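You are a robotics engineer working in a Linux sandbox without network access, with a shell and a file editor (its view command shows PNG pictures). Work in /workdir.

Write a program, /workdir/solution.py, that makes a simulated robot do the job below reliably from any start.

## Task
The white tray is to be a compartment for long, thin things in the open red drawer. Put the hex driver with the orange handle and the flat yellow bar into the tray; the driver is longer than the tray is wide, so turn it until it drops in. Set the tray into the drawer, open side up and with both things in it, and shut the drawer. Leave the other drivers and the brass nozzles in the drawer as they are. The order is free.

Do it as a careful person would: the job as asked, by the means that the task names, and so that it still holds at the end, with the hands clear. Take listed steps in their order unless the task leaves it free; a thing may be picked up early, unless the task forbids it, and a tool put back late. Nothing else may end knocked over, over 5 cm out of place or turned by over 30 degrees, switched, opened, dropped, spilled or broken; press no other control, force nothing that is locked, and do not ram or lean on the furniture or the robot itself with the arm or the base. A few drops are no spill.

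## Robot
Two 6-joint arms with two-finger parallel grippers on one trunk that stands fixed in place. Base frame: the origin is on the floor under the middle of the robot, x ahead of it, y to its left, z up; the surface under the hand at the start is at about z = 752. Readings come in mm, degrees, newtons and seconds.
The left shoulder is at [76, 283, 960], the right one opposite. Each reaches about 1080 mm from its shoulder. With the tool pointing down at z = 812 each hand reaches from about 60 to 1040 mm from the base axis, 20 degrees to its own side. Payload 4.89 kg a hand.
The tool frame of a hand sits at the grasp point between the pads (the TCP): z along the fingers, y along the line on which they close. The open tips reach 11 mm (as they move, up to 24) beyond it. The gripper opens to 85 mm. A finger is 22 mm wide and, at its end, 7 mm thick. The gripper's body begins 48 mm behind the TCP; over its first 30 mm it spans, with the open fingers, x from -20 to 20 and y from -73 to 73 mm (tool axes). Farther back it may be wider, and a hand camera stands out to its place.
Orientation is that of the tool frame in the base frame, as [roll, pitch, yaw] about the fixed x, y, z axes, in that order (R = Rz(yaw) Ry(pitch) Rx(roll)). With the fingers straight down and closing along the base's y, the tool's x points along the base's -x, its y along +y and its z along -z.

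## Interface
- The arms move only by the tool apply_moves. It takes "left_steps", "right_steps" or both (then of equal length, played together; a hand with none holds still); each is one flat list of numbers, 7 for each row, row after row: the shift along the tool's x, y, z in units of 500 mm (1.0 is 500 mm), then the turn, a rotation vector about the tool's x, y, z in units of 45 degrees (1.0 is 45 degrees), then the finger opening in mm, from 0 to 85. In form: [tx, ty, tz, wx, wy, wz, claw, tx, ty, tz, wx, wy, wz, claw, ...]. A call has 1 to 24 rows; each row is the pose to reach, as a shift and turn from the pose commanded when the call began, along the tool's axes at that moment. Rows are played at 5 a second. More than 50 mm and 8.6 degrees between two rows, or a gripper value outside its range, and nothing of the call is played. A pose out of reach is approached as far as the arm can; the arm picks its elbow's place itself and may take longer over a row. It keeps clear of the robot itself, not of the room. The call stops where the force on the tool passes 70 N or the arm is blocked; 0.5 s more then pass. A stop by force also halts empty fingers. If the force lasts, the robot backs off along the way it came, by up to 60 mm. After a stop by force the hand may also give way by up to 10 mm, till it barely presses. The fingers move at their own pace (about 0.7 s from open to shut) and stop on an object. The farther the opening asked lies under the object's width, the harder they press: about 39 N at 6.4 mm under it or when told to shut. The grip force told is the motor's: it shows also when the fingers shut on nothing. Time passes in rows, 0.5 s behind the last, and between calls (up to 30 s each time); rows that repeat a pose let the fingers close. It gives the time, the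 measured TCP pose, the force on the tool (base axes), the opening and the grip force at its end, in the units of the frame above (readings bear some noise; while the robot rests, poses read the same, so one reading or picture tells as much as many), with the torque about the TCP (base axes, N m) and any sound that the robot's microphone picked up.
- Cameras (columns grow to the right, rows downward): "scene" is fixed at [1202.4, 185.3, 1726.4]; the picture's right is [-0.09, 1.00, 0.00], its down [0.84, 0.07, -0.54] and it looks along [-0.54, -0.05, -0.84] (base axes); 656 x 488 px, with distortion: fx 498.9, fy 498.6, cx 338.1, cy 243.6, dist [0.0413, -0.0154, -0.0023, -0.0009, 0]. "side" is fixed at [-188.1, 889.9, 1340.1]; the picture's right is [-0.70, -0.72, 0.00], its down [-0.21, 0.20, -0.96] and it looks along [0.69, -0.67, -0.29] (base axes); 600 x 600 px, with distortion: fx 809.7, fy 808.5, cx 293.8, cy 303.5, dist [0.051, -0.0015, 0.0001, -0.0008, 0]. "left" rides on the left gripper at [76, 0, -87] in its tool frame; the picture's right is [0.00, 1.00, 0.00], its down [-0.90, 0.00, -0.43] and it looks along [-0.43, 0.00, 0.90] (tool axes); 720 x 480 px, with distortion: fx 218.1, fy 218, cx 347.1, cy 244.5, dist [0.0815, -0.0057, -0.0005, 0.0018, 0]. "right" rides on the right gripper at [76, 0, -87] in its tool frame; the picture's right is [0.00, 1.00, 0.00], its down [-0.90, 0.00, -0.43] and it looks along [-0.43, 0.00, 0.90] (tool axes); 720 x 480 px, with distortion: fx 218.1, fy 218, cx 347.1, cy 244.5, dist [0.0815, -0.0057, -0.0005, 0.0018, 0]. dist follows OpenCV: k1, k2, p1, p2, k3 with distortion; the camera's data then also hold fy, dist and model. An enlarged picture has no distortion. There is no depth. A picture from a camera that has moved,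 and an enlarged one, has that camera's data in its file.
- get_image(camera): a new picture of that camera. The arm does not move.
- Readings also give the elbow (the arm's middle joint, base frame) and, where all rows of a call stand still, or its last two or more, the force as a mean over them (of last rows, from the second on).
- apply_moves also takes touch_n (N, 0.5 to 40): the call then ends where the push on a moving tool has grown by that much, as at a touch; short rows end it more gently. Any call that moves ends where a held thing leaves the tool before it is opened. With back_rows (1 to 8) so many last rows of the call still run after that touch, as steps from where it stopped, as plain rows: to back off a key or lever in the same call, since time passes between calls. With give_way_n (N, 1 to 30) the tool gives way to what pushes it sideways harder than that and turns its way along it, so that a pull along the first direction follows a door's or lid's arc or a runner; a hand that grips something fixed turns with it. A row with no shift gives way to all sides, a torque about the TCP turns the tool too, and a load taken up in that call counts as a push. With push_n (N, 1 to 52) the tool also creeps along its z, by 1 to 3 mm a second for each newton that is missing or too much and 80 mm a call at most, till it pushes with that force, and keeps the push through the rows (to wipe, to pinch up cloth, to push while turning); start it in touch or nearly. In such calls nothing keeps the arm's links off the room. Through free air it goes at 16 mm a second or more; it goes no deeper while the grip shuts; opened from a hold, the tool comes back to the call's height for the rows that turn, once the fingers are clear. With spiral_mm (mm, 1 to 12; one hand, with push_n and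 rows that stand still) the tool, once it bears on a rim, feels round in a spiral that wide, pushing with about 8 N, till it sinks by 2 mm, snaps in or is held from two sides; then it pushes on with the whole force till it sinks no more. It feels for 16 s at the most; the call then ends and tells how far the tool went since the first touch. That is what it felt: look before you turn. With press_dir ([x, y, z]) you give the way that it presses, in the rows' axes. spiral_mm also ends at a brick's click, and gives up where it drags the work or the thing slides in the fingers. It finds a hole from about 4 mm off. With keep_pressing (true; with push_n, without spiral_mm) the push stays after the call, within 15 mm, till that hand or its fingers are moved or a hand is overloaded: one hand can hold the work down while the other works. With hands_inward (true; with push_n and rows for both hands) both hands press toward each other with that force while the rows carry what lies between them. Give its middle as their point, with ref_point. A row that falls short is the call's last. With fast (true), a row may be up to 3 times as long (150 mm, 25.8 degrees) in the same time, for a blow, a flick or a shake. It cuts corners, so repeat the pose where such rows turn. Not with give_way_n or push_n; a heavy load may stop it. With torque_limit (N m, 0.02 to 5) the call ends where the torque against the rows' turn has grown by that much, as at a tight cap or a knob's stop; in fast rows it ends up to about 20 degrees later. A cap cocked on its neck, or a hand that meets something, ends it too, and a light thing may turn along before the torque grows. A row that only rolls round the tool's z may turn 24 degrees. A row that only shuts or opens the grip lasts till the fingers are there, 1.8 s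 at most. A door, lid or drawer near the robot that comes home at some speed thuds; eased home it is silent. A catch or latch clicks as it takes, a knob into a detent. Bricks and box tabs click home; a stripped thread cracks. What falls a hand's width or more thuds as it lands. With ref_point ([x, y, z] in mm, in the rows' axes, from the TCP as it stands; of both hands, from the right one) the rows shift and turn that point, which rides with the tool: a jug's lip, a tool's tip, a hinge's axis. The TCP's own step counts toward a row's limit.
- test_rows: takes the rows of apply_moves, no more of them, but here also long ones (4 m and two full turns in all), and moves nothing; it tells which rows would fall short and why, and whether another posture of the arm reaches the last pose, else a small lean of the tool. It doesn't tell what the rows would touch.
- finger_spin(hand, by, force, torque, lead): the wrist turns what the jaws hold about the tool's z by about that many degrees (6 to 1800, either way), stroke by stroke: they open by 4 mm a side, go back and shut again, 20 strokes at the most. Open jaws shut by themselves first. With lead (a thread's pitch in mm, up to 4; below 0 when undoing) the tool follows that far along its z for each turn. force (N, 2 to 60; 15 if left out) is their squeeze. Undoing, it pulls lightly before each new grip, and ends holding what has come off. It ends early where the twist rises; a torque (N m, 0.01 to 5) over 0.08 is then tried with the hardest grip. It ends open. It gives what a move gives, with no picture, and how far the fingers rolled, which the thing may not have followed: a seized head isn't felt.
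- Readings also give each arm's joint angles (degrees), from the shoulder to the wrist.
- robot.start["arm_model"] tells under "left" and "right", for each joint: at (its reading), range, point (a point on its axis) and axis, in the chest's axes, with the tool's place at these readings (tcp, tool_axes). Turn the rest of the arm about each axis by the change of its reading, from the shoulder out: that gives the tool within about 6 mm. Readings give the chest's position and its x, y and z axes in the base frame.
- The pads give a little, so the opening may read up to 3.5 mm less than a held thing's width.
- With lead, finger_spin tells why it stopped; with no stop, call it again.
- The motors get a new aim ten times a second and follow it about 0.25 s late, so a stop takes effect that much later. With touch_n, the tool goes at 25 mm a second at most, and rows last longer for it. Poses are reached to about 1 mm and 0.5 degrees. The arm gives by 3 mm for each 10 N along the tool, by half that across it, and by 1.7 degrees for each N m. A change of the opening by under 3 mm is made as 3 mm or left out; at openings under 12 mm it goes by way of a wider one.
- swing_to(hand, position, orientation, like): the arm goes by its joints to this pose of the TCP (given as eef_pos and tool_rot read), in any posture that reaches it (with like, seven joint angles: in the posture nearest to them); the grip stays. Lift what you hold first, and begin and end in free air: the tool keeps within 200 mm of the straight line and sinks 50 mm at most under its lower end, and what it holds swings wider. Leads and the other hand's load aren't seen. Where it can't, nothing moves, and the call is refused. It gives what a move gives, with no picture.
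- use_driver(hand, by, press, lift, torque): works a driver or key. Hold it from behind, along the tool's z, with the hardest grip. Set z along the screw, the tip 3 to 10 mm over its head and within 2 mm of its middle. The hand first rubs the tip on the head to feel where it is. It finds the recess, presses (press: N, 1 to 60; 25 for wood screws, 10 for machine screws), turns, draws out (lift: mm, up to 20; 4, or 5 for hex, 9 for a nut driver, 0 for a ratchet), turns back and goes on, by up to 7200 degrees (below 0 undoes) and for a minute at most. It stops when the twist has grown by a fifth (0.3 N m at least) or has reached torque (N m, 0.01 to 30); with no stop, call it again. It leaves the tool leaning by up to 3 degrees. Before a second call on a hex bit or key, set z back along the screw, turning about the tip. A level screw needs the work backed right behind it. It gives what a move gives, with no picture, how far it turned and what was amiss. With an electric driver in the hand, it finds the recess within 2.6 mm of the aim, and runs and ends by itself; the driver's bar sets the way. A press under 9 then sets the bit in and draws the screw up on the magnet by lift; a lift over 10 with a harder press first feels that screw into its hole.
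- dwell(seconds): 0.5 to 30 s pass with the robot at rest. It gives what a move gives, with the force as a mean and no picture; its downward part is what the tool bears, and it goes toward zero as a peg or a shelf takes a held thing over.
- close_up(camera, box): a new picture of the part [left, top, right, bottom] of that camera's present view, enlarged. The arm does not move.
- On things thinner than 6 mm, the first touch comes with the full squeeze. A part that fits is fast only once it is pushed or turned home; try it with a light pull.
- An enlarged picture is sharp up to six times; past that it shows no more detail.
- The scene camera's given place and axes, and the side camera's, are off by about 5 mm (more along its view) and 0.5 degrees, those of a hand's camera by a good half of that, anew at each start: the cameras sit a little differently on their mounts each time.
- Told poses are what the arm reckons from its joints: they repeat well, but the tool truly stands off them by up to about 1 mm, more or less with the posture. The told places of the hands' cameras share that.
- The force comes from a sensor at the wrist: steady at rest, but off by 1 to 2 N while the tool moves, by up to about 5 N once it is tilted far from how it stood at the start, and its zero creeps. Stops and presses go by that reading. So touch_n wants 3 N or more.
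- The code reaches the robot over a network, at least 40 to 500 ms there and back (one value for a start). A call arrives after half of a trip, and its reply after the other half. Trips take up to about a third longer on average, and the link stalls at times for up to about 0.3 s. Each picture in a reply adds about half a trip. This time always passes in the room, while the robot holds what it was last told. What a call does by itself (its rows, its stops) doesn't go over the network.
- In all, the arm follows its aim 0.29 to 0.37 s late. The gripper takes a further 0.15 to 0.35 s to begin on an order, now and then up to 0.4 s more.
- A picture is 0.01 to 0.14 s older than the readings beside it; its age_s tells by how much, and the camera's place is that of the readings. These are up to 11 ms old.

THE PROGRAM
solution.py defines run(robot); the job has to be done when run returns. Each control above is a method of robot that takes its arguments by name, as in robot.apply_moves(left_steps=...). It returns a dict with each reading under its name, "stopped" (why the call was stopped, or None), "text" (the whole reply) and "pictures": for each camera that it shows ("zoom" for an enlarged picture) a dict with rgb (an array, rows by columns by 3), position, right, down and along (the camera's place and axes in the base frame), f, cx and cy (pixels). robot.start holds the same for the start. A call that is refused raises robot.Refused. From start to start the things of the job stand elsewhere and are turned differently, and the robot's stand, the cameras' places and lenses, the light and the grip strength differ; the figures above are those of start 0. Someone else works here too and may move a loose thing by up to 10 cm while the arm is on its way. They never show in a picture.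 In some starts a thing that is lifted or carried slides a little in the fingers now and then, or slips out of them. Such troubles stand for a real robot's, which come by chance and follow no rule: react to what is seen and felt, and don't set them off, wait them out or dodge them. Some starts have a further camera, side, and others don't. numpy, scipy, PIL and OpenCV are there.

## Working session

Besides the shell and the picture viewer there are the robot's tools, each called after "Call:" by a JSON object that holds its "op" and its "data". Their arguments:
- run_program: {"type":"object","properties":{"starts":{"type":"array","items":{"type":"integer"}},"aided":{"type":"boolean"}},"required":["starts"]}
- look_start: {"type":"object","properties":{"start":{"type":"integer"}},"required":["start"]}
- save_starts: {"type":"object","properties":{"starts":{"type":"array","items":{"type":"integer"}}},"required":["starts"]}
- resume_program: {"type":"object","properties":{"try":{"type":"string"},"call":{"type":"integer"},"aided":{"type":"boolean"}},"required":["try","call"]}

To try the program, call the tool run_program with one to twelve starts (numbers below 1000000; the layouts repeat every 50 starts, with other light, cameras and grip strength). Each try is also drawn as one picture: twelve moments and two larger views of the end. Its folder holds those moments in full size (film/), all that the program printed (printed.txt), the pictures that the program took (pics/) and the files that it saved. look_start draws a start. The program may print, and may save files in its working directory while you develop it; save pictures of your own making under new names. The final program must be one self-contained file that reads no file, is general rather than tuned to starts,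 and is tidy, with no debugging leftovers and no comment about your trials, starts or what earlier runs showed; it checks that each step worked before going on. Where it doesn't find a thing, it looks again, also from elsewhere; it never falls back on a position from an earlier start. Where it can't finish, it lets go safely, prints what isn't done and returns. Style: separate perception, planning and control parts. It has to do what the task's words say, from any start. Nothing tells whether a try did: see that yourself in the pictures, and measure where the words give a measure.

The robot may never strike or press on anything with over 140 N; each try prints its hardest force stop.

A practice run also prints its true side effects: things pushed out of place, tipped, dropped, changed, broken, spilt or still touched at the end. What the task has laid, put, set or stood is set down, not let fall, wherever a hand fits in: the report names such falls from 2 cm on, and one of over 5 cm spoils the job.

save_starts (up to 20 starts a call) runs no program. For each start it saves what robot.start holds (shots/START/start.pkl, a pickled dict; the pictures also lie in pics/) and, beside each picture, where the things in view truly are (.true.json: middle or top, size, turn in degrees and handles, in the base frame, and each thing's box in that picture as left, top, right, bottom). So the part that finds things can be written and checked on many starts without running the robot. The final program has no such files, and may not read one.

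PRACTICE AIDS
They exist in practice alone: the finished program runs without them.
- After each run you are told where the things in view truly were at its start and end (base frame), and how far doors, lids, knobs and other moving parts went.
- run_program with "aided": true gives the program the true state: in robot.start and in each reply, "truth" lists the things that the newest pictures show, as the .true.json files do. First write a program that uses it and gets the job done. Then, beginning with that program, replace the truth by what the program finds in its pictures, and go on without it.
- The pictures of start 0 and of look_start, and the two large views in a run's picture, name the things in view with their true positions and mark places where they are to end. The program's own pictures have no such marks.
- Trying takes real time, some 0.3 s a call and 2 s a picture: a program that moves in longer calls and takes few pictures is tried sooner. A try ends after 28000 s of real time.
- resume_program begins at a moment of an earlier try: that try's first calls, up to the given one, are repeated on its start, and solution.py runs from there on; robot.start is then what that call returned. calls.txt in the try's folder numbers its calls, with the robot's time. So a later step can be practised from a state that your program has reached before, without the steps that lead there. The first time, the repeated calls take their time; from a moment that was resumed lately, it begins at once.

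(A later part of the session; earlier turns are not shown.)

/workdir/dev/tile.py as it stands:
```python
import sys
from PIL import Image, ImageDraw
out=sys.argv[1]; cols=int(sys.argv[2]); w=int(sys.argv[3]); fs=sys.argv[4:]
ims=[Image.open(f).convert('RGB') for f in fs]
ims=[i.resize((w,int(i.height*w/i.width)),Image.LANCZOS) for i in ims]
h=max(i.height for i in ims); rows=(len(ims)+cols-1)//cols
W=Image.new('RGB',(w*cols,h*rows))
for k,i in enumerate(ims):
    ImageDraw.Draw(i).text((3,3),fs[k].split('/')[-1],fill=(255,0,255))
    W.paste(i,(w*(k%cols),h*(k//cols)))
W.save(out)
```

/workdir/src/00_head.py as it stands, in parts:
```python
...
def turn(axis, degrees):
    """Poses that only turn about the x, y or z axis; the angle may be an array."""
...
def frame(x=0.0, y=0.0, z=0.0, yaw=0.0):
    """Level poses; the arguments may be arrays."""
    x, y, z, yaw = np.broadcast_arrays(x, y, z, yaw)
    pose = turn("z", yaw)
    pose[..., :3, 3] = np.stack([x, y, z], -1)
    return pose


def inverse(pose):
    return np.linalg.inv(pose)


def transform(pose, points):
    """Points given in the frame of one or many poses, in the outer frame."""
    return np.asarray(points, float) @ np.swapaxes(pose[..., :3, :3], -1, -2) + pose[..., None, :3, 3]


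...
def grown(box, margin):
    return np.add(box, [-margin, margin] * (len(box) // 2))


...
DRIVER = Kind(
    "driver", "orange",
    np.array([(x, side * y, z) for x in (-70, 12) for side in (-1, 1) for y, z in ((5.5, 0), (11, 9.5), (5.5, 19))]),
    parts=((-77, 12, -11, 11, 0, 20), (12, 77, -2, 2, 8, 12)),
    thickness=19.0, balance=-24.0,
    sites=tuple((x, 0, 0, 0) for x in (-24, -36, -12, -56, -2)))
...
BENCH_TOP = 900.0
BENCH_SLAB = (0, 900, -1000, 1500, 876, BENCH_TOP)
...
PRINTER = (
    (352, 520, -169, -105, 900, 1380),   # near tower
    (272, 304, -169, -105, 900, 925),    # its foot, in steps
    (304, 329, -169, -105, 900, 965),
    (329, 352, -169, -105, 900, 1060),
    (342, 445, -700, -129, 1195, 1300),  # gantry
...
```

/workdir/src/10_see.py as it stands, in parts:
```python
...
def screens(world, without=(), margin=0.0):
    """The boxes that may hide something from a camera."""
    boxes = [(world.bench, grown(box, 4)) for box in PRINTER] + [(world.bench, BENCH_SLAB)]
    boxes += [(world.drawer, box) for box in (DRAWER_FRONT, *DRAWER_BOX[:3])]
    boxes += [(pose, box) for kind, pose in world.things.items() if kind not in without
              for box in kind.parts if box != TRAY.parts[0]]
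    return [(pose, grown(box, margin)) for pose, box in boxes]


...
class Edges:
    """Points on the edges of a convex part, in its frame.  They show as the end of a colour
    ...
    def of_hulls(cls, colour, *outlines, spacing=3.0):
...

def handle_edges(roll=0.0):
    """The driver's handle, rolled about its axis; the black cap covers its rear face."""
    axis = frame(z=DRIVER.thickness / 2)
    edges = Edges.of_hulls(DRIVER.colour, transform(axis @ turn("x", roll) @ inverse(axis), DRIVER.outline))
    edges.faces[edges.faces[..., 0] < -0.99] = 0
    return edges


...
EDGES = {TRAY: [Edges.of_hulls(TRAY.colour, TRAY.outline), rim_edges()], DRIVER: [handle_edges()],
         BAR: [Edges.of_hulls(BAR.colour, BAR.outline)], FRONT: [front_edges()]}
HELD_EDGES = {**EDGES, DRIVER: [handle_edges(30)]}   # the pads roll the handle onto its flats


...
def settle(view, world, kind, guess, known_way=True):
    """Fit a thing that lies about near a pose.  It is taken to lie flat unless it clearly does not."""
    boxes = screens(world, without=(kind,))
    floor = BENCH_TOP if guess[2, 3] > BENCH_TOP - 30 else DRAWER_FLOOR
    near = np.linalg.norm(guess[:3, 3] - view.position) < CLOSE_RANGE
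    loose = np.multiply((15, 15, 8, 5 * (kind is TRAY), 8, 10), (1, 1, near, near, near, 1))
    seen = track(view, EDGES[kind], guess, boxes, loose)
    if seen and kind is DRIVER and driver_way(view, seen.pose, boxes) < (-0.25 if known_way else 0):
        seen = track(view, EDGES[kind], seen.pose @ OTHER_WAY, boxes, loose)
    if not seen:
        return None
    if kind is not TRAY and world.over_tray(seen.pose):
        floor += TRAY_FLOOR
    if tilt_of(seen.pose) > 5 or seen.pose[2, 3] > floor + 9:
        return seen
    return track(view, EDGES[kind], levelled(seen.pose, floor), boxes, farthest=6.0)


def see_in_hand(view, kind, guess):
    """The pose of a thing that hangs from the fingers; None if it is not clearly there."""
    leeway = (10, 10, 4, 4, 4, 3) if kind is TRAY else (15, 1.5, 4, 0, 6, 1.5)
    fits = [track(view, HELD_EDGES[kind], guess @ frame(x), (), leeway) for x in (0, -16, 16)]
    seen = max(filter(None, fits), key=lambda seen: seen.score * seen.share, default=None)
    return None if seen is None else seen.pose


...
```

```bash
cd /workdir; cat dev/sim.py dev/rp.py dev/util.py dev/dbg.py b.sh; ls runs/007_start0 runs/007_start0/*/ | head -120
```

```text
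import sys,time,pickle,glob
import numpy as np
from util import truth, offset
def lib(parts=None):
    import types
    m=types.ModuleType('sol'); sys.modules['sol']=m
    src=''.join(open(f).read() for f in sorted(glob.glob('/workdir/src/[0-9]*.py')) if parts is None or f.split('/')[-1][0] in parts)
    open('/tmp/sol_lib.py','w').write(src)
    exec(compile(src,'/tmp/sol_lib.py','exec'),m.__dict__); return m
def true_world(S,s):
    off=offset(s); w=S.World(); F=S.frame
    w.bench=F(676+off[0],17+off[1]); w.drawer=F(378+off[0],17+off[1])
    for t in truth(s):
        if t['name']=='sorting tray': k=S.TRAY
        elif t['name']=='test bar': k=S.BAR
        elif t['name']=='hex driver' and t['centre'][2]>900: k=S.DRIVER
        else: continue
        w.things[k]=F(*t['centre'][:2],900,t['yaw'])
    O=F(*off)
    w.clutter=[(O@F(x,y,900,a),(-l,l,-b,b,0,30)) for x,y,a,l,b in ((1036,310,0,18,18),(1106,370,25,18,18),(1176,280,50,18,18),(1140,120,30,27,12),(1040,525,0,42,72))]
    w.contents=[(O@F(548,y,752),(-9,9,-9,9,0,22)) for y in (-193,-157,-103,-64,-10)]+[(O@F(456,137,752,-78),(-77,77,-11,11,0,22)),(O@F(647,132,752,-77),(-77,77,-11,11,0,22))]
    return w
def desc(S,g):
    z=g.tool[:3,2]
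    return f"{g.hand} {g.kind.name} tilt {np.degrees(np.arccos(-z[2])):.0f} skew {S.angle_between(g.tool,g.held):.0f} cant {np.degrees(np.arcsin(g.tool[2,1])):.0f} at {(g.tool@S.frame(z=24))[:2,3].round(0)} open {g.opening:.0f} bal {int(g.balanced)} cost {g.cost:.0f}"
def play(S,w,arms,verbose=True):
    log=[]
    for it in range(8):
        if not w.on_bench(S.TRAY) and not w.loose_tools(): return True,log
        t=time.time(); m=S.plan_move(w,arms); dt=time.time()-t
        if not m: log.append('   NO MOVE'); return False,log
        g=m.grasp; arm=arms[g.hand]
        now=S.frame(z=g.lift_height())@g.pick_pose(w)
        place,c=S.best_place(w,arm,g.kind,g.held,m.goals(w),now)
        home=w.bench@S.frame(-150,200*arm.side,1150)@S.TOOL_DOWN
        p0=S.plan_path(S.Room(w),arm,home,g.hover_pose(w),g.opening)
        p=S.plan_carry(w,arm,g,g.held,now,place)
        log.append(f"   {desc(S,g)} -> {m.goal} {place[:2,3].round(0)} yaw {S.yaw_of(place):.0f} c {c:.0f} paths {None if p0 is None else len(p0)} {None if p is None else len(p)} t {dt:.1f}")
        if p is None or p0 is None: return False,log
        w=S.moved(w,g.kind,place)
    return False,log
if __name__=='__main__':
    S=lib('02')
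    for s in map(int,sys.argv[1:]):
        st=pickle.load(open(f'/workdir/shots/{s}/start.pkl','rb'))
        arms={h:S.Arm(st,h) for h in S.HANDS}
        if s==0:
            for h in arms:
                a=arms[h]; print(a.base,a.offsets.round(1),a.upper,a.fore,a.wrist,a.tool)
        ok,log=play(S,true_world(S,s),arms); print(s,ok); print('\n'.join(log),flush=True)
import pickle, glob, sys, cv2, numpy as np
from sim import lib
from dbg import draw
from util import tile
S=lib('0123')
np.set_printoptions(suppress=True,precision=1,linewidth=200)
K={k.name:k for k in (S.TRAY,S.DRIVER,S.BAR)}
def load(f):
    d=pickle.load(open(f,'rb')); d['pic']['rgb']=cv2.imdecode(d['pic']['rgb'],1)
    v=S.View(d['pic']); v.pose=d['pose']; v.spheres=d['spheres']; d['view']=v; d['kind']=K[d['kind']]
    W=d['world']
    if W: d['world']=S.World(W['bench'],W['drawer'],{K[n]:p for n,p in W['things'].items()})
    return d
def err(d,pose):
    k=d['kind']; c=S.transform(pose,[(0,0,k.extent[5]/2)])[0]
    if k.name not in d['truth']: return None
    x=min(d['truth'][k.name],key=lambda x:np.linalg.norm(c-x['centre']))
    return np.r_[(c-x['centre'])@pose[:3,:3],S.wrap(S.yaw_of(pose)-x['yaw'],360 if k is S.DRIVER else 180),S.tilt_of(pose),x['tilt']]
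import numpy as np, json, pickle, glob, cv2
from PIL import Image, ImageDraw
def load(png):
    c=json.load(open(png[:-4]+'.json')); c={k:(np.array(v) if isinstance(v,list) else v) for k,v in c.items()}
    c['rgb']=np.array(Image.open(png).convert('RGB')); return c
def truth(s):
    th={}
    for f in sorted(glob.glob(f'/workdir/shots/{s}/pics/*.true.json')):
        for t in json.load(open(f))['things']:
            th[(t['name'],tuple(t.get('centre',t.get('top'))))]=t
    return list(th.values())
def offset(s):
    t=[t for t in truth(s) if t['name'].startswith('inside')][0]
    return np.array(t['top'])-[594,17,752]
def shot(s,cam,shift=True):
    c=dict(pickle.load(open(f'/workdir/shots/{s}/start.pkl','rb'))['pictures'][cam])
    if shift: c['position']=c['position']-offset(s)
    return c
def K(c): return np.array([[c['f'],0,c['cx']],[0,c.get('fy',c['f']),c['cy']],[0,0,1.]])
def Rm(c):
    R=np.array([c['right'],c['down'],c['along']]); u,_,v=np.linalg.svd(R); return u@v
def proj(c,P):
    P=np.asarray(P,float).reshape(-1,3); q=(P-c['position'])@Rm(c).T
    x=q[:,0]/q[:,2]; y=q[:,1]/q[:,2]; k1,k2,p1,p2,k3=c.get('dist',np.zeros(5)); r2=x*x+y*y
    g=1+k1*r2+k2*r2*r2+k3*r2**3
    xd=x*g+2*p1*x*y+p2*(r2+2*x*x); yd=y*g+p1*(r2+2*y*y)+2*p2*x*y
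    uv=np.c_[xd*c['f']+c['cx'],yd*c.get('fy',c['f'])+c['cy']]
    uv[(q[:,2]<1)|(r2>5)]=np.nan
    return uv
def ray(c,uv):
    n=cv2.undistortPoints(np.array(uv,float).reshape(-1,1,2),K(c),np.array(c.get('dist',np.zeros(5)),float)).reshape(-1,2)
    d=np.c_[n,np.ones(len(n))]@Rm(c); return d/np.linalg.norm(d,axis=1)[:,None]
def back(c,uv,z,ax=2):
    d=ray(c,uv); return c['position']+d*((z-c['position'][ax])/d[:,ax])[:,None]
def tri(*obs):
    A=np.zeros((3,3));b=np.zeros(3)
    for c,uv in obs:
        d=ray(c,uv)[0]; M=np.eye(3)-np.outer(d,d); A+=M;b+=M@c['position']
    p=np.linalg.solve(A,b); return p.round(0),[np.round(proj(c,p)[0]-uv,1) for c,uv in obs]
def ortho(c,xr,yr,z,s):
    xs=np.arange(xr[0],xr[1],s);ys=np.arange(yr[0],yr[1],s)
    X,Y=np.meshgrid(xs,ys,indexing='ij'); uv=proj(c,np.c_[X.ravel(),Y.ravel(),np.full(X.size,z)]).astype(np.float32)
    uv=np.nan_to_num(uv,nan=-10)
    return cv2.remap(c['rgb'],uv[:,0].reshape(X.shape),uv[:,1].reshape(X.shape),cv2.INTER_CUBIC)
def drawboxes(c,boxes,scale=1,T=np.eye(4)):
    im=cv2.resize(c['rgb'],None,fx=scale,fy=scale,interpolation=cv2.INTER_CUBIC)
    cols=[(255,0,255),(0,255,0),(0,120,255),(255,0,0),(0,255,255),(255,255,0),(0,0,0)]
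    for k,b in enumerate(boxes):
        x,y,z=b[0:2],b[2:4],b[4:6]
        for ax in range(3):
            for i in (0,1):
                for j in (0,1):
                    t=np.linspace(0,1,20); r=[x,y,z]; o=[a for a in range(3) if a!=ax]
                    P=np.zeros((20,3)); P[:,ax]=r[ax][0]+t*(r[ax][1]-r[ax][0]); P[:,o[0]]=r[o[0]][i]; P[:,o[1]]=r[o[1]][j]
                    uv=proj(c,P@T[:3,:3].T+T[:3,3]); uv=uv[~np.isnan(uv[:,0])]
                    if len(uv)>1: cv2.polylines(im,[np.int32(((uv+.5)*scale-.5)*8)],False,cols[k%7],1,cv2.LINE_AA,3)
    return im
def tile(ims,cols,out):
    h=max(i.shape[0] for i in ims);w=max(i.shape[1] for i in ims);rows=(len(ims)+cols-1)//cols
    W=np.zeros((h*rows,w*cols,3),np.uint8)
    for k,i in enumerate(ims): W[h*(k//cols):h*(k//cols)+i.shape[0],w*(k%cols):w*(k%cols)+i.shape[1]]=i
    Image.fromarray(W).save(out)
def crop(c,box,scale):
    l,t,r,b=box; im=cv2.resize(c['rgb'][t:b,l:r],None,fx=scale,fy=scale,interpolation=cv2.INTER_CUBIC)
    st=20 if scale>=2.5 else 50
    for u in range((l//st+1)*st,r,st):
        x=int((u-l+.5)*scale); cv2.line(im,(x,0),(x,8),(255,0,255)); cv2.putText(im,str(u),(x-10,20),0,.35,(255,0,255))
    for v in range((t//st+1)*st,b,st):
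        y=int((v-t+.5)*scale); cv2.line(im,(0,y),(8,y),(255,0,255)); cv2.putText(im,str(v),(10,y+4),0,.35,(255,0,255))
    return im
import numpy as np, cv2
def draw(S,v,rgb,edges,pose,boxes=(),scale=2,reach=4,im=None):
    im=cv2.resize(rgb,None,fx=scale,fy=scale,interpolation=cv2.INTER_CUBIC) if im is None else im
    e,sh=S.outline_in_sight(v,edges,pose,boxes)
    if not len(e.points): return im
    n,o,g=S.find_edges(v,e,pose,reach)
    px=v.project(S.transform(pose,e.points))
    for p,nn,oo,gg in zip(px,n,o,g):
        a=(p+.5)*scale-.5
        ok=np.isfinite(oo)
        cv2.circle(im,tuple(np.int32(a*8)),10,(0,200,0) if ok and abs(oo)<1.5*np.hypot(.8,.6/gg) else (0,0,255) if ok else (255,0,255),-1,cv2.LINE_AA,3)
    return im
#!/bin/bash
cd /workdir; cat src/[0-9]*.py "$@" > solution.py; python3 -c "import ast;ast.parse(open('solution.py').read())"; python3 -m pyflakes solution.py 2>/dev/null; wc -l solution.py
runs/007_start0:
calls.txt
film
film.png
pics
printed.txt
solution.py

runs/007_start0/film/:
00_0s.png
01_22s.png
02_35s.png
03_52s.png
04_62s.png
05_84s.png
06_97s.png
07_122s.png
08_141s.png
09_169s.png
10_192s.png
11_219s.png

runs/007_start0/pics/:
000_left.json
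000_left.png
000_right.json
000_right.png
000_scene.json
000_scene.png
000_side.json
000_side.png
003_right.json
003_right.png
008_left.json
008_left.png
009_zoom.json
009_zoom.png
010_zoom.json
010_zoom.png
011_zoom.json
011_zoom.png
015_right.json
015_right.png
021_zoom.json
021_zoom.png
027_zoom.json
027_zoom.png
030_zoom.json
030_zoom.png
036_zoom.json
036_zoom.png
037_left.json
037_left.png
038_scene.json
038_scene.png
039_right.json
039_right.png
040_left.json
040_left.png
041_side.json
041_side.png
044_left.json
044_left.png
048_right.json
048_right.png
051_right.json
051_right.png
057_left.json
057_left.png
062_right.json
062_right.png
066_left.json
066_left.png
069_left.json
069_left.png
073_right.json
073_right.png
078_left.json
078_left.png
084_right.json
084_right.png
086_right.json
086_right.png
090_left.json
090_left.png
094_right.json
094_right.png
099_left.json
099_left.png
101_left.json
101_left.png
106_right.json
106_right.png
```

```bash
cd /workdir; python3 - <<'E'
import re
def sub(f,a,b,n=1):
    s=open(f).read(); assert s.count(a)>=1,(f,a); open(f,'w').write(s.replace(a,b))
H='src/00_head.py'; P='src/10_see.py'
sub(H,'''    np.array([(x, side * y, z) for x in (-70, 12) for side in (-1, 1) for y, z in ((5.5, 0), (11, 9.5), (5.5, 19))]),
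    parts=((-77, 12, -11, 11, 0, 20), (12, 77, -2, 2, 8, 12)),''','''    np.array([(x, side * y, z) for x in (-70.5, 10.5) for side in (-1, 1) for y, z in ((5, 1.3), (10, 10), (5, 18.7))]),
    parts=((-77, 11, -10, 10, 0, 20), (11, 77, -2, 2, 8, 12)),''')
sub(P,'''def handle_edges(roll=0.0):
    """The driver's handle, rolled about its axis; the black cap covers its rear face."""
    axis = frame(z=DRIVER.thickness / 2)
    edges = Edges.of_hulls(DRIVER.colour, transform(axis @ turn("x", roll) @ inverse(axis), DRIVER.outline))
''','''def handle_edges():
    """The driver's handle; the black cap covers its rear face."""
    edges = Edges.of_hulls(DRIVER.colour, DRIVER.outline)
''')
sub(P,'''HELD_EDGES = {**EDGES, DRIVER: [handle_edges(30)]}   # the pads roll the handle onto its flats
''','')
sub(P,'HELD_EDGES[kind]','EDGES[kind]')
sub(P,'''    boxes = [(world.bench, grown(box, 4)) for box in PRINTER] + [(world.bench, BENCH_SLAB)]
''','''    boxes = [(world.bench, grown(box, 4)) for box in PRINTER] + [(world.bench, (*BENCH_SLAB[:5], BENCH_TOP - 12))]
''')
E
./b.sh dev/spy.py; cat runs/007_start0/printed.txt | head -60
```

```text
1745 solution.py
   #0 shift [-2.8 -0.4 -1.8]
   #0 shift [-2.  -1.2 -3.1]
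   #0 drawer (array([377.2,  17.7]), 0.0)
   #0 bench [676.2  17.7]
   #3 shift [-1.8 -0.3 -2.1]
   #3 drawer (array([374. ,  19.5]), -0.25)
   #3 bench [673.   18.2]
   contents [(78, 120, -78, 77, 11), (269, 115, -77, 77, 11), (172, -29, 179, 5, 4), (172, -82, 179, 6, 5), (172, -120, 89, 6, 6), (171, -175, 89, 6, 6), (171, -211, 89, 6, 6)]
   #6 shift [-1.8 -1.3 -3.5]
   #6 search tray [859.4 186.7 911. ] yaw 89.4 tilt 0.0  ERR [-0.3 -0.4  0. ] yaw 0.4 truetilt 0 sc 1.00 sh 1.00
   #7 settle tray [858.6 187.  911. ] yaw 89.3 tilt 0.0  ERR [-0.   0.4  0. ] yaw 0.3 truetilt 0 sc 1.00 sh 1.00
   #7 search driver [1018.2  118.8  910. ] yaw 96.0 tilt 0.0  ERR [-2.1  2.   0. ] yaw 1.0 truetilt 0 sc 1.00 sh 1.00
   #8 settle driver [1019.2  122.2  910. ] yaw 96.1 tilt 0.0  ERR [1.3 0.6 0. ] yaw 1.1 truetilt 0 sc 0.80 sh 1.00
   #8 search bar [748.1  86.7 905. ] yaw 90.8 tilt 0.0  ERR [-1.3 -0.1  0. ] yaw 0.8 truetilt 0 sc 1.00 sh 1.00
   #9 settle bar [748.3  86.6 905. ] yaw 90.7 tilt 0.0  ERR [-1.4 -0.2  0. ] yaw 0.7 truetilt 0 sc 0.99 sh 1.00
   #12 shift [-2.9 -0.6 -1.7]
   #12 search tray none
   #12 search driver none
   #12 search bar [749.2  89.7 905. ] yaw 90.2 tilt 0.0  ERR [ 1.7 -1.2  0. ] yaw 0.2 truetilt 0 sc 0.99 sh 1.00
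   clutter [(478, 565, 27, 16), (369, 505, 68, 41), (431, 356, 16, 12), (369, 298, 26, 17), (513, 267, 27, 18), (472, 111, 23, 17)]
MOVE #12 t26.7 left driver -> tray tilt 45 skew 24 cant 0 at [-30.  -3.] open 62 bal 1 cost 53
   #15 settle driver [1020.5  118.8  910. ] yaw 94.3 tilt 0.0  ERR [-2.3 -0.4  0. ] yaw -0.7 truetilt 0 sc 0.82 sh 1.00
   #20 in hand driver [1010.   116.7  945. ] yaw 118.1 tilt 2.6  ERR [-0.8 -0.8 -1. ] yaw -0.9 truetilt 1 moved [ 1.9  0.2 -0.8]
   #22 in hand driver [841.2 187.2 948.7] yaw 89.8 tilt 0.6  ERR [-1.8 -0.2 -2.3] yaw -0.2 truetilt 3 moved [-0.7  0.9 -0.7]
   #22 settle tray [858.5 187.7 911. ] yaw 89.2 tilt 0.0  ERR [0.7 0.5 0. ] yaw 0.2 truetilt 0 sc 0.98 sh 0.39
   #24 t57.0 left [842.0, 174.6, 929.7] F [1.9, -2.4, 0.8] gap 19.1 ['stopped in row 3 (left hand): the force on the tool changed by as much as was asked; the commanded pose now li']
   #24 lower True [-0.2  0.3 -1.7]
   #27 settle tray [858.7 187.5 911. ] yaw 89.3 tilt 0.0  ERR [0.5 0.3 0. ] yaw 0.3 truetilt 0 sc 0.94 sh 0.62
   #27 settle driver none
   #28 search driver none
Setback: the driver cannot be seen where expected.
   #29 search driver none
   #30 shift None
   #30 search driver none
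   #31 search driver none
   #32 search driver none
   #34 shift [-1.8 -1.8 -3.4]
   #34 search driver none
   #37 shift None
   #37 search driver none
   #39 shift [-2.5 -0.2 -1.5]
   #39 search driver none
   #43 shift [-1.1 -1.6 -3.8]
   #43 search driver none
   #47 shift None
   #47 search driver none
   #50 shift [-1.6 -1.1 -3.3]
   #50 search driver none
   #52 shift [-1.7 -1.  -3.6]
   #52 search driver none
   #55 shift None
   #55 search driver none
   #59 shift [-1.2 -1.7 -3.4]
   #59 search driver none
   #63 shift None
   #63 search driver none
   #65 shift [-1.5  0.6 -0.9]
   #65 search driver none
   #68 shift [-1.7 -2.2 -3.2]
   #68 search driver none
```

Call:
{"op": "run_program", "data": {"starts": [0,1,2], "aided": true}}

```text
start 0: the program ran to its end; ended at 237 s after 99 calls; force stops 0; side effects: none; picture: runs/008_start0/film.png
truly, at the start (base frame, mm): hex driver middle [1020.0, 121.0, 910.0], turned 95.0 degrees; white sorting tray top [859.0, 187.0, 903.0], turned -91.0 degrees; test bar middle [748.0, 88.0, 905.0], turned 90.0 degrees; sorting tray middle [859.0, 187.0, 911.0], turned -91.0 degrees; inside of the third island drawer top [594.0, 17.0, 752.0], turned -90.0 degrees; third island drawer middle [536.0, 17.0, 784.0], slid to 300.0 (shut 0.0, open 312.0); brass nozzle middle [548.0, -103.0, 762.0], turned -84.0 degrees; brass nozzle middle [549.0, -64.0, 762.0], turned -76.0 degrees; brass nozzle middle [547.0, -157.0, 762.0], turned -104.0 degrees; hex driver middle [647.0, 132.0, 762.0], turned -77.0 degrees; brass nozzle middle [548.0, -193.0, 762.0], turned -77.0 degrees; brass nozzle middle [548.0, -10.0, 762.0], turned -97.0 degrees; hex driver middle [456.0, 137.0, 762.0], turned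 -78.0 degrees
truly, at the end (base frame, mm): hex driver middle [859.0, 209.0, 913.0], turned 73.0 degrees; white sorting tray top [875.0, 203.0, 903.0], turned -108.0 degrees; test bar middle [899.0, 194.0, 908.0], turned 72.0 degrees; sorting tray middle [875.0, 203.0, 911.0], turned -108.0 degrees; inside of the third island drawer top [594.0, 17.0, 752.0], turned -90.0 degrees; third island drawer middle [536.0, 17.0, 784.0], slid to 300.0 (shut 0.0, open 312.0)
truly, parts that move: third island drawer slides from 0 (shut) to 312 (open) mm: 300 at the start, 300 to 300 on the way, 300 at the end; white printer gantry slides from -100 (shut) to 10 (open) mm: -0 at the start, -0 to -0 on the way, -0 at the end; white printer print head slides from -90 (shut) to 90 (open) mm: 0 at the start, 0 to 0 on the way, 0 at the end; white printer model dial turns from 0 (shut) to 60 (open) degrees: -0 at the start, -0 to -0 on the way, -0 at the end; white printer bed carriage slides from -50 (shut) to 30 (open) mm: -0 at the start, -0 to -0 on the way, -0 at the end; third pull-out board slides from 0 (shut) to 300 (open) mm: 0 at the start, 0 to 0 on the way, 0 at the end; second island drawer slides from 0 (shut) to 312 (open) mm: 0 at the start, 0 to 0 on the way, 0 at the end; second pull-out board slides from 0 (shut) to 300 (open) mm: 0 at the start, 0 to 0 on the way, 0 at the end
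.0  ERR [-0.6  0.2  0. ] yaw 0.4 truetilt 0 sc 0.83 sh 1.00
MOVE #29 t62.4 left bar -> tray tilt 0 skew 0 cant 0 at [0. 0.] open 34 bal 1 cost 0
   #31 settle bar [747.9  89.  905. ] yaw 90.7 tilt 0.0  ERR [1.  0.1 0. ] yaw 0.7 truetilt 0 sc 0.95 sh 1.00
   #36 in hand bar [747.7  89.4 939.9] yaw 91.0 tilt 0.8  ERR [ 1.5  0.3 -1.1] yaw 0.0 truetilt 0 moved [ 0.1  0.6 -1. ]
   #38 in hand bar [899.3 196.6 940.4] yaw 72.8 tilt 2.4  ERR [ 2.4  0.5 -4.7] yaw 0.8 truetilt 1 moved [ 1.2  0.1 -3.1]
   #38 settle tray [875.1 203.1 911. ] yaw 72.7 tilt 0.0  ERR [ 0.2 -0.1  0. ] yaw 0.7 truetilt 0 sc 1.00 sh 0.63
   #40 t82.9 left [899.6, 196.0, 929.8] F [0.3, -0.3, 0.9] gap 16.0 ['stopped in row 3 (left hand): the force on the tool changed by as much as was asked; the commanded pose now li']
   #40 lower True [ 0.   1.  -3.1]
   #43 settle tray [875.4 202.9 911. ] yaw 72.7 tilt 0.0  ERR [ 0.  -0.4  0. ] yaw 0.7 truetilt 0 sc 1.00 sh 0.72
   #43 settle bar [899.1 195.7 908. ] yaw 72.2 tilt 0.0  ERR [1.7 0.4 0. ] yaw 0.2 truetilt 0 sc 0.92 sh 1.00
MOVE #43 t86.7 left tray -> drawer tilt 0 skew 0 cant 0 at [ 0. 58.] open 21 bal 1 cost 10
   #45 settle tray [875.1 203.5 911. ] yaw 72.9 tilt 0.0  ERR [0.5 0.1 0. ] yaw 0.9 truetilt 0 sc 1.00 sh 0.79
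   #45 settle driver [858.8 210.1 913. ] yaw 73.7 tilt 0.0  ERR [1.  0.5 0. ] yaw 0.7 truetilt 0 sc 0.85 sh 1.00
   #45 settle bar none
   #46 search bar none
Setback: the bar cannot be seen where expected.
   #47 search bar none
   #48 shift None
   #48 search bar none
   #49 search bar none
   #50 search bar none
   #52 shift [-1.7 -1.8 -3.6]
   #52 search bar none
   #55 shift None
   #55 search bar none
   #57 shift [-2.3 -0.2 -1.8]
   #57 search bar none
   #60 shift [-2.5 -1.2 -2. ]
   #60 search bar none
   #64 shift [-3.3  0.5 -1.3]
   #64 search bar none
   #68 shift [-1.2 -1.1 -4.2]
   #68 search bar none
   #70 shift None
   #70 search bar none
   #73 shift None
   #73 search bar none
   #77 shift [-1.1 -1.4 -3.5]
   #77 search bar none
   #80 shift [-2.  -1.2 -3.2]
   #80 search bar none
   #82 shift None
   #82 search bar none
   #84 shift [-1.5 -1.  -2.9]
   #84 search bar none
   #88 shift [-3.6  0.2 -1.2]
   #88 search bar none
   #93 shift None
   #93 search bar none
   #95 shift [-1.9 -1.  -3.7]
   #95 search bar none
   #98 shift None
   #98 search bar none
Gave up: the bar was not found. Not done: the bar is not in the tray; the tray is not in the drawer; the drawer is not shut.
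calls 99 time 236.7 cpu 18

start 1: the program ran to its end; ended at 606 s after 218 calls; force stops 0; side effects: none; picture: runs/008_start1/film.png
truly, at the start (base frame, mm): hex driver middle [834.0, 417.0, 910.0], turned 178.0 degrees; white sorting tray top [759.0, 224.0, 903.0], turned 166.0 degrees; test bar middle [899.0, -219.0, 905.0], turned -116.0 degrees; sorting tray middle [759.0, 224.0, 911.0], turned 166.0 degrees; inside of the third island drawer top [594.0, 17.0, 752.0], turned -90.0 degrees; third island drawer middle [536.0, 17.0, 784.0], slid to 300.0 (shut 0.0, open 312.0); brass nozzle middle [548.0, -193.0, 762.0], turned -77.0 degrees; brass nozzle middle [547.0, -157.0, 762.0], turned -104.0 degrees; brass nozzle middle [548.0, -103.0, 762.0], turned -84.0 degrees; brass nozzle middle [549.0, -64.0, 762.0], turned -76.0 degrees; brass nozzle middle [548.0, -10.0, 762.0], turned -97.0 degrees; printed cube middle [895.0, 310.0, 914.0], turned 0.0 degrees
truly, at the end (base frame, mm): hex driver middle [789.0, -99.0, 913.0], turned 167.0 degrees; white sorting tray top [795.0, -82.0, 903.0], turned 167.0 degrees; test bar middle [797.0, -58.0, 908.0], turned 167.0 degrees; sorting tray middle [795.0, -82.0, 911.0], turned 167.0 degrees; inside of the third island drawer top [594.0, 17.0, 752.0], turned -90.0 degrees; third island drawer middle [536.0, 17.0, 784.0], slid to 300.0 (shut 0.0, open 312.0)
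truly, parts that move: third island drawer slides from 0 (shut) to 312 (open) mm: 300 at the start, 300 to 300 on the way, 300 at the end; white printer gantry slides from -100 (shut) to 10 (open) mm: -0 at the start, -0 to -0 on the way, -0 at the end; white printer model dial turns from 0 (shut) to 60 (open) degrees: -0 at the start, -0 to -0 on the way, -0 at the end; white printer print head slides from -90 (shut) to 90 (open) mm: 0 at the start, 0 to 0 on the way, 0 at the end; white printer bed carriage slides from -50 (shut) to 30 (open) mm: -0 at the start, -0 to -0 on the way, -0 at the end; second island drawer slides from 0 (shut) to 312 (open) mm: 0 at the start, 0 to 0 on the way, 0 at the end; third pull-out board slides from 0 (shut) to 300 (open) mm: 0 at the start, 0 to 0 on the way, 0 at the end; second pull-out board slides from 0 (shut) to 300 (open) mm: 0 at the start, 0 to 0 on the way, 0 at the end
 yaw -0.3 truetilt 0 sc 0.94 sh 1.00
   #150 settle driver [790.  -98.6 913. ] yaw 166.6 tilt 0.0  ERR [-0.9 -0.6  0. ] yaw -0.4 truetilt 0 sc 0.95 sh 1.00
   #150 search bar none
   clutter [(299, 342, 21, 18), (225, 278, 30, 17), (371, 248, 33, 17), (475, 105, 25, 23), (184, 115, 93, 76), (233, -348, 40, 10), (35, -340, 62, 22), (130, -504, 92, 56)]
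Setback: no way was found to take the next thing.
MOVE none
   #153 shift None
   #153 search tray none
   #153 search driver none
   #153 search bar none
   #156 shift [-2.8  0.7  3.8]
   #156 search tray [795.  -83.1 911. ] yaw 166.6 tilt 0.0  ERR [-0.2  1.1  0. ] yaw -0.4 truetilt 0 sc 1.00 sh 1.00
   #157 settle tray [794.5 -82.6 911. ] yaw 166.7 tilt 0.0  ERR [0.4 0.7 0. ] yaw -0.3 truetilt 0 sc 1.00 sh 1.00
   #157 search driver [ 789.7 -100.2  913. ] yaw 167.5 tilt 0.0  ERR [-0.9  1.   0. ] yaw 0.5 truetilt 0 sc 0.90 sh 1.00
   #158 settle driver [789.1 -98.9 913. ] yaw 166.8 tilt 0.0  ERR [-0.  -0.1  0. ] yaw -0.2 truetilt 0 sc 0.94 sh 1.00
   #158 search bar none
   clutter [(351, 542, 26, 26), (233, 490, 71, 37), (335, 435, 26, 22), (295, 346, 17, 15), (224, 283, 25, 16), (372, 246, 33, 17), (472, 102, 21, 16), (145, -407, 153, 135)]
Setback: no way was found to take the next thing.
MOVE #158 t422.2 left bar -> bench tilt 35 skew 0 cant 0 at [48.  0.] open 34 bal 0 cost 57
   #161 settle bar none
   #162 search bar none
Setback: the bar cannot be seen where expected.
   #163 search bar none
   #164 shift None
   #164 search bar none
   #165 search bar none
   #166 search bar none
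   #168 shift None
   #168 search bar none
   #171 shift [-3.   0.4  3.9]
   #171 search bar none
   #173 shift [-1.7  0.7  4.7]
   #173 search bar none
   #176 shift None
   #176 search bar none
   #179 shift [-3.3  0.7  3.9]
   #179 search bar none
   #183 shift None
   #183 search bar none
   #185 shift [ 1.3 -1.5 -0.2]
   #185 search bar none
   #190 shift None
   #190 search bar none
   #194 shift [ 1.9 -0.9 -1.4]
   #194 search bar none
   #197 shift None
   #197 search bar none
   #200 shift [-1.2  1.   4.9]
   #200 search bar none
   #203 shift [ 2.9 -1.4 -3.4]
   #203 search bar none
   #206 shift None
   #206 search bar none
   #210 shift [ 1.7 -1.5 -0.4]
   #210 search bar none
   #214 shift None
   #214 search bar none
   #217 shift None
   #217 search bar none
Gave up: the bar was not found. Not done: the bar is not in the tray; the tray is not in the drawer; the drawer is not shut.
calls 218 time 605.5 cpu 66

start 2: the program ran to its end; ended at 418 s after 160 calls; force stops 0; side effects: none; picture: runs/008_start2/film.png
truly, at the start (base frame, mm): hex driver middle [841.0, 134.0, 910.0], turned -16.0 degrees; white sorting tray top [803.0, -8.0, 903.0], turned 172.0 degrees; test bar middle [824.0, -269.0, 905.0], turned -159.0 degrees; sorting tray middle [803.0, -8.0, 911.0], turned 172.0 degrees; inside of the third island drawer top [544.0, -33.0, 752.0], turned -90.0 degrees; third island drawer middle [486.0, -33.0, 784.0], slid to 300.0 (shut 0.0, open 312.0); brass nozzle middle [497.0, -207.0, 762.0], turned -104.0 degrees; brass nozzle middle [498.0, -243.0, 762.0], turned -77.0 degrees; brass nozzle middle [498.0, -153.0, 762.0], turned -84.0 degrees; brass nozzle middle [499.0, -114.0, 762.0], turned -76.0 degrees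; brass nozzle middle [498.0, -60.0, 762.0], turned -97.0 degrees; hex driver middle [406.0, 87.0, 762.0], turned -78.0 degrees; hex driver middle [597.0, 82.0, 762.0], turned -77.0 degrees
truly, at the end (base frame, mm): hex driver middle [801.0, -25.0, 913.0], turned -8.0 degrees; white sorting tray top [803.0, -8.0, 903.0], turned 172.0 degrees; test bar middle [803.0, 18.0, 908.0], turned 172.0 degrees; sorting tray middle [803.0, -8.0, 911.0], turned 172.0 degrees; inside of the third island drawer top [544.0, -33.0, 752.0], turned -90.0 degrees; third island drawer middle [486.0, -33.0, 784.0], slid to 300.0 (shut 0.0, open 312.0)
truly, parts that move: third island drawer slides from 0 (shut) to 312 (open) mm: 300 at the start, 300 to 300 on the way, 300 at the end; white printer gantry slides from -100 (shut) to 10 (open) mm: -0 at the start, -0 to -0 on the way, -0 at the end; white printer print head slides from -90 (shut) to 90 (open) mm: 0 at the start, 0 to 0 on the way, 0 at the end; white printer model dial turns from 0 (shut) to 60 (open) degrees: -0 at the start, -0 to -0 on the way, -0 at the end; white printer bed carriage slides from -50 (shut) to 30 (open) mm: -0 at the start, -0 to -0 on the way, -0 at the end; third pull-out board slides from 0 (shut) to 300 (open) mm: 0 at the start, 0 to 0 on the way, 0 at the end; second island drawer slides from 0 (shut) to 312 (open) mm: 0 at the start, 0 to 0 on the way, 0 at the end; white printer home button slides from 0 (shut) to 3 (open) mm: -0 at the start, -0 to -0 on the way, -0 at the end
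 22), (127, -426, 135, 116)]
Setback: no way was found to take the next thing.
MOVE none
   #137 shift None
   #137 search tray none
   #137 search driver none
   #137 search bar none
   #140 shift None
   #140 search tray none
   #140 search driver [798.7 -24.3 913. ] yaw -7.3 tilt 0.0  ERR [-2.4  0.4  0. ] yaw 0.7 truetilt 0 sc 0.88 sh 0.81
   #141 settle driver [799.3 -24.6 913. ] yaw -7.2 tilt 0.0  ERR [-1.8  0.2  0. ] yaw 0.8 truetilt 0 sc 0.87 sh 0.83
   #141 search bar none
   clutter [(433, 338, 31, 18), (360, 275, 28, 25), (505, 242, 37, 16), (473, 93, 25, 22), (132, -368, 192, 121)]
Setback: no way was found to take the next thing.
MOVE none
   #144 shift None
   #144 search tray none
   #144 search driver none
   #144 search bar none
   #148 shift None
   #148 search tray [803.3  -8.7 911. ] yaw 172.6 tilt 0.0  ERR [-0.3  0.6  0. ] yaw 0.6 truetilt 0 sc 1.00 sh 0.96
   #149 settle tray [802.9  -9.  911. ] yaw 172.5 tilt 0.0  ERR [-0.1  1.   0. ] yaw 0.5 truetilt 0 sc 1.00 sh 0.98
   #149 search driver [798.1 -25.  913. ] yaw -6.7 tilt 0.0  ERR [-2.9 -0.4  0. ] yaw 1.3 truetilt 0 sc 0.90 sh 1.00
   #150 settle driver [799.  -25.6 913. ] yaw -7.2 tilt 0.0  ERR [-1.9 -0.9  0. ] yaw 0.8 truetilt 0 sc 0.87 sh 1.00
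   #150 search bar none
   clutter [(433, 337, 25, 23), (359, 275, 28, 23), (505, 242, 37, 16), (210, 181, 12, 10), (240, 142, 12, 11), (472, 96, 23, 22), (230, -341, 32, 12), (215, -551, 10, 7), (49, -467, 93, 38)]
Setback: no way was found to take the next thing.
MOVE none
   #154 shift [0.1 1.1 4.8]
   #154 search tray none
   #154 search driver none
   #154 search bar none
   #157 shift [ 0.6  0.1 -3.2]
   #157 search tray [803.3  -7.7 911. ] yaw 172.6 tilt 0.0  ERR [-0.2 -0.3  0. ] yaw 0.6 truetilt 0 sc 1.00 sh 1.00
   #158 settle tray [802.5  -7.4 911. ] yaw 172.5 tilt 0.0  ERR [ 0.5 -0.5  0. ] yaw 0.5 truetilt 0 sc 1.00 sh 1.00
   #158 search driver [798.6 -23.5 913. ] yaw -5.5 tilt 0.0  ERR [-2.5  1.3  0. ] yaw 2.5 truetilt 0 sc 0.86 sh 1.00
   #159 settle driver [799.2 -24.3 913. ] yaw -7.4 tilt 0.0  ERR [-1.8  0.5  0. ] yaw 0.6 truetilt 0 sc 0.94 sh 1.00
   #159 search bar none
   clutter [(483, 547, 30, 28), (365, 496, 70, 40), (473, 445, 28, 27), (426, 348, 18, 17), (355, 288, 20, 17), (494, 257, 18, 16), (467, 98, 27, 13)]
Setback: no way was found to take the next thing.
Gave up: too many steps have failed. Not done: the bar is not in the tray; the tray is not in the drawer; the drawer is not shut.
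calls 160 time 418.4 cpu 66
```

```bash
cd /workdir; ls runs/008_start0 | head -50; ls runs/008_start0/pics | grep png | tr '\n' ' '; head -60 runs/008_start0/printed.txt | cut -c1-190
```

```text
calls.txt
d006_001_search_tray.pkl
d007_002_settle_tray.pkl
d007_003_search_driver.pkl
d008_004_settle_driver.pkl
d008_005_search_bar.pkl
d009_006_settle_bar.pkl
d012_007_search_tray.pkl
d012_008_search_driver.pkl
d012_009_search_bar.pkl
d015_010_settle_driver.pkl
d020_011_hand_driver.pkl
d022_012_hand_driver.pkl
d022_013_settle_tray.pkl
d024_014_hand_driver.pkl
d024_015_settle_tray.pkl
d029_016_settle_tray.pkl
d029_017_settle_driver.pkl
d031_018_settle_bar.pkl
d036_019_hand_bar.pkl
d038_020_hand_bar.pkl
d038_021_settle_tray.pkl
d043_022_settle_tray.pkl
d043_023_settle_bar.pkl
d045_024_settle_tray.pkl
d045_025_settle_driver.pkl
d045_026_settle_bar.pkl
d046_027_search_bar.pkl
d047_028_search_bar.pkl
d048_029_search_bar.pkl
d049_030_search_bar.pkl
d050_031_search_bar.pkl
d052_032_search_bar.pkl
d055_033_search_bar.pkl
d057_034_search_bar.pkl
d060_035_search_bar.pkl
d064_036_search_bar.pkl
d068_037_search_bar.pkl
d070_038_search_bar.pkl
d073_039_search_bar.pkl
d077_040_search_bar.pkl
d080_041_search_bar.pkl
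d082_042_search_bar.pkl
d084_043_search_bar.pkl
d088_044_search_bar.pkl
d093_045_search_bar.pkl
d095_046_search_bar.pkl
d098_047_search_bar.pkl
film
film.png
000_left.png 000_right.png 000_scene.png 000_side.png 004_right.png 008_left.png 009_zoom.png 010_zoom.png 011_zoom.png 015_right.png 021_zoom.png 027_zoom.png 029_zoom.png 032_zoom.png 038_zoom.png 041_zoom.png 047_zoom.png 049_zoom.png 056_zoom.png 059_zoom.png 060_left.png 061_scene.png 062_right.png 063_left.png 064_side.png 066_left.png 071_right.png 074_right.png 078_left.png 083_right.png 089_left.png 091_left.png 095_right.png 100_left.png 104_left.png 106_left.png 109_left.png 114_right.png 120_left.png 122_left.png 126_right.png    #0 shift [-2.8 -0.4 -1.8]
   #0 shift [-2.  -1.2 -3.1]
   #0 drawer (array([377.2,  17.7]), 0.0)
   #0 bench [676.2  17.7]
   #3 shift [-1.9 -0.2 -1.1]
   #3 drawer (array([374.9,  17.4]), -0.26)
   #3 bench [672.9  16.1]
   contents [(78, 121, -78, 77, 10), (269, 116, -76, 77, 10), (172, -27, 89, 5, 5), (171, -80, 89, 6, 5), (171, -119, 89, 6, 5), (170, -172, 89, 6, 5), (171, -209, 89, 7, 6)]
   #6 shift [-2.2 -1.4 -3.5]
   #6 search tray [859.8 186.8 911. ] yaw 89.5 tilt 0.0  ERR [-0.2 -0.8  0. ] yaw 0.5 truetilt 0 sc 1.00 sh 1.00
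   #7 settle tray [859.3 186.8 911. ] yaw 89.3 tilt 0.0  ERR [-0.2 -0.3  0. ] yaw 0.3 truetilt 0 sc 1.00 sh 1.00
   #7 search driver [1018.1  120.4  910. ] yaw 95.7 tilt 0.0  ERR [-0.4  2.   0. ] yaw 0.7 truetilt 0 sc 1.00 sh 1.00
   #8 settle driver [1020.1  122.   910. ] yaw 95.2 tilt 0.0  ERR [ 0.9 -0.2  0. ] yaw 0.2 truetilt 0 sc 0.98 sh 1.00
   #8 search bar [748.6  86.6 905. ] yaw 90.8 tilt 0.0  ERR [-1.4 -0.6  0. ] yaw 0.8 truetilt 0 sc 1.00 sh 1.00
   #9 settle bar [749.   86.5 905. ] yaw 90.7 tilt 0.0  ERR [-1.5 -1.   0. ] yaw 0.7 truetilt 0 sc 0.99 sh 1.00
   #12 shift [-3.7 -0.4 -0.8]
   #12 search tray none
   #12 search driver none
   #12 search bar [749.4  88.1 905. ] yaw 90.2 tilt 0.0  ERR [ 0.1 -1.4  0. ] yaw 0.2 truetilt 0 sc 0.98 sh 1.00
   clutter [(479, 566, 28, 16), (369, 506, 70, 40), (432, 357, 16, 11), (369, 301, 26, 17), (513, 271, 27, 17), (472, 113, 23, 17)]
MOVE #12 t27.0 left driver -> tray tilt 45 skew 24 cant 0 at [-30.  -3.] open 62 bal 1 cost 54
   #15 settle driver [1019.6  121.   910. ] yaw 95.0 tilt 0.0  ERR [0.1 0.4 0. ] yaw 0.0 truetilt 0 sc 0.98 sh 1.00
   #20 in hand driver [1010.8  116.8  945.9] yaw 118.9 tilt 1.9  ERR [ 0.8 -0.2 -0.1] yaw -0.1 truetilt 1 moved [-1.3  0.3 -0.3]
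   #22 in hand driver [842.5 186.  947. ] yaw 89.4 tilt 0.8  ERR [-0.  -0.5 -1. ] yaw 0.4 truetilt 2 moved [-0.9 -0.2 -0.4]
   #22 settle tray [869.1 204.6 917. ] yaw 75.5 tilt 9.5  ERR [0.8 5.3 6.6] yaw 3.5 truetilt 0 sc 0.98 sh 0.37
   #24 in hand driver [854.3 210.1 954.9] yaw 75.4 tilt 0.3  ERR [ 0.2 -0.3 -1.1] yaw 0.4 truetilt 1 moved [-0.3  0.4 -0.8]
   #24 settle tray [875.  203.6 911. ] yaw 72.8 tilt 0.0  ERR [0.5 0.2 0. ] yaw 0.8 truetilt 0 sc 0.99 sh 0.42
   #26 t58.8 left [856.2, 198.7, 929.2] F [1.4, -1.6, 1.5] gap 19.1 ['stopped in row 3 (left hand): the force on the tool changed by as much as was asked; the commanded pose now li']
   #26 lower True [-0.  0. -2.]
   #29 settle tray [875.2 203.7 911. ] yaw 72.8 tilt 0.0  ERR [0.7 0.1 0. ] yaw 0.8 truetilt 0 sc 0.95 sh 0.62
   #29 settle driver [858.6 208.5 913. ] yaw 73.4 tilt 0.0  ERR [-0.6  0.2  0. ] yaw 0.4 truetilt 0 sc 0.83 sh 1.00
MOVE #29 t62.4 left bar -> tray tilt 0 skew 0 cant 0 at [0. 0.] open 34 bal 1 cost 0
   #31 settle bar [747.9  89.  905. ] yaw 90.7 tilt 0.0  ERR [1.  0.1 0. ] yaw 0.7 truetilt 0 sc 0.95 sh 1.00
   #36 in hand bar [747.7  89.4 939.9] yaw 91.0 tilt 0.8  ERR [ 1.5  0.3 -1.1] yaw 0.0 truetilt 0 moved [ 0.1  0.6 -1. ]
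   #38 in hand bar [899.3 196.6 940.4] yaw 72.8 tilt 2.4  ERR [ 2.4  0.5 -4.7] yaw 0.8 truetilt 1 moved [ 1.2  0.1 -3.1]
   #38 settle tray [875.1 203.1 911. ] yaw 72.7 tilt 0.0  ERR [ 0.2 -0.1  0. ] yaw 0.7 truetilt 0 sc 1.00 sh 0.63
   #40 t82.9 left [899.6, 196.0, 929.8] F [0.3, -0.3, 0.9] gap 16.0 ['stopped in row 3 (left hand): the force on the tool changed by as much as was asked; the commanded pose now li']
   #40 lower True [ 0.   1.  -3.1]
   #43 settle tray [875.4 202.9 911. ] yaw 72.7 tilt 0.0  ERR [ 0.  -0.4  0. ] yaw 0.7 truetilt 0 sc 1.00 sh 0.72
   #43 settle bar [899.1 195.7 908. ] yaw 72.2 tilt 0.0  ERR [1.7 0.4 0. ] yaw 0.2 truetilt 0 sc 0.92 sh 1.00
MOVE #43 t86.7 left tray -> drawer tilt 0 skew 0 cant 0 at [ 0. 58.] open 21 bal 1 cost 10
   #45 settle tray [875.1 203.5 911. ] yaw 72.9 tilt 0.0  ERR [0.5 0.1 0. ] yaw 0.9 truetilt 0 sc 1.00 sh 0.79
   #45 settle driver [858.8 210.1 913. ] yaw 73.7 tilt 0.0  ERR [1.  0.5 0. ] yaw 0.7 truetilt 0 sc 0.85 sh 1.00
   #45 settle bar none
   #46 search bar none
Setback: the bar cannot be seen where expected.
   #47 search bar none
   #48 shift None
   #48 search bar none
   #49 search bar none
   #50 search bar none
   #52 shift [-1.7 -1.8 -3.6]
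   #52 search bar none
   #55 shift None
   #55 search bar none
   #57 shift [-2.3 -0.2 -1.8]
   #57 search bar none
   #60 shift [-2.5 -1.2 -2. ]
   #60 search bar none
   #64 shift [-3.3  0.5 -1.3]
```

```bash
cd /workdir; P=runs/008_start0/pics; python3 dev/tile.py v/a.png 2 720 $P/056_zoom.png $P/059_zoom.png $P/060_left.png $P/066_left.png
```

```text
(no output)
```

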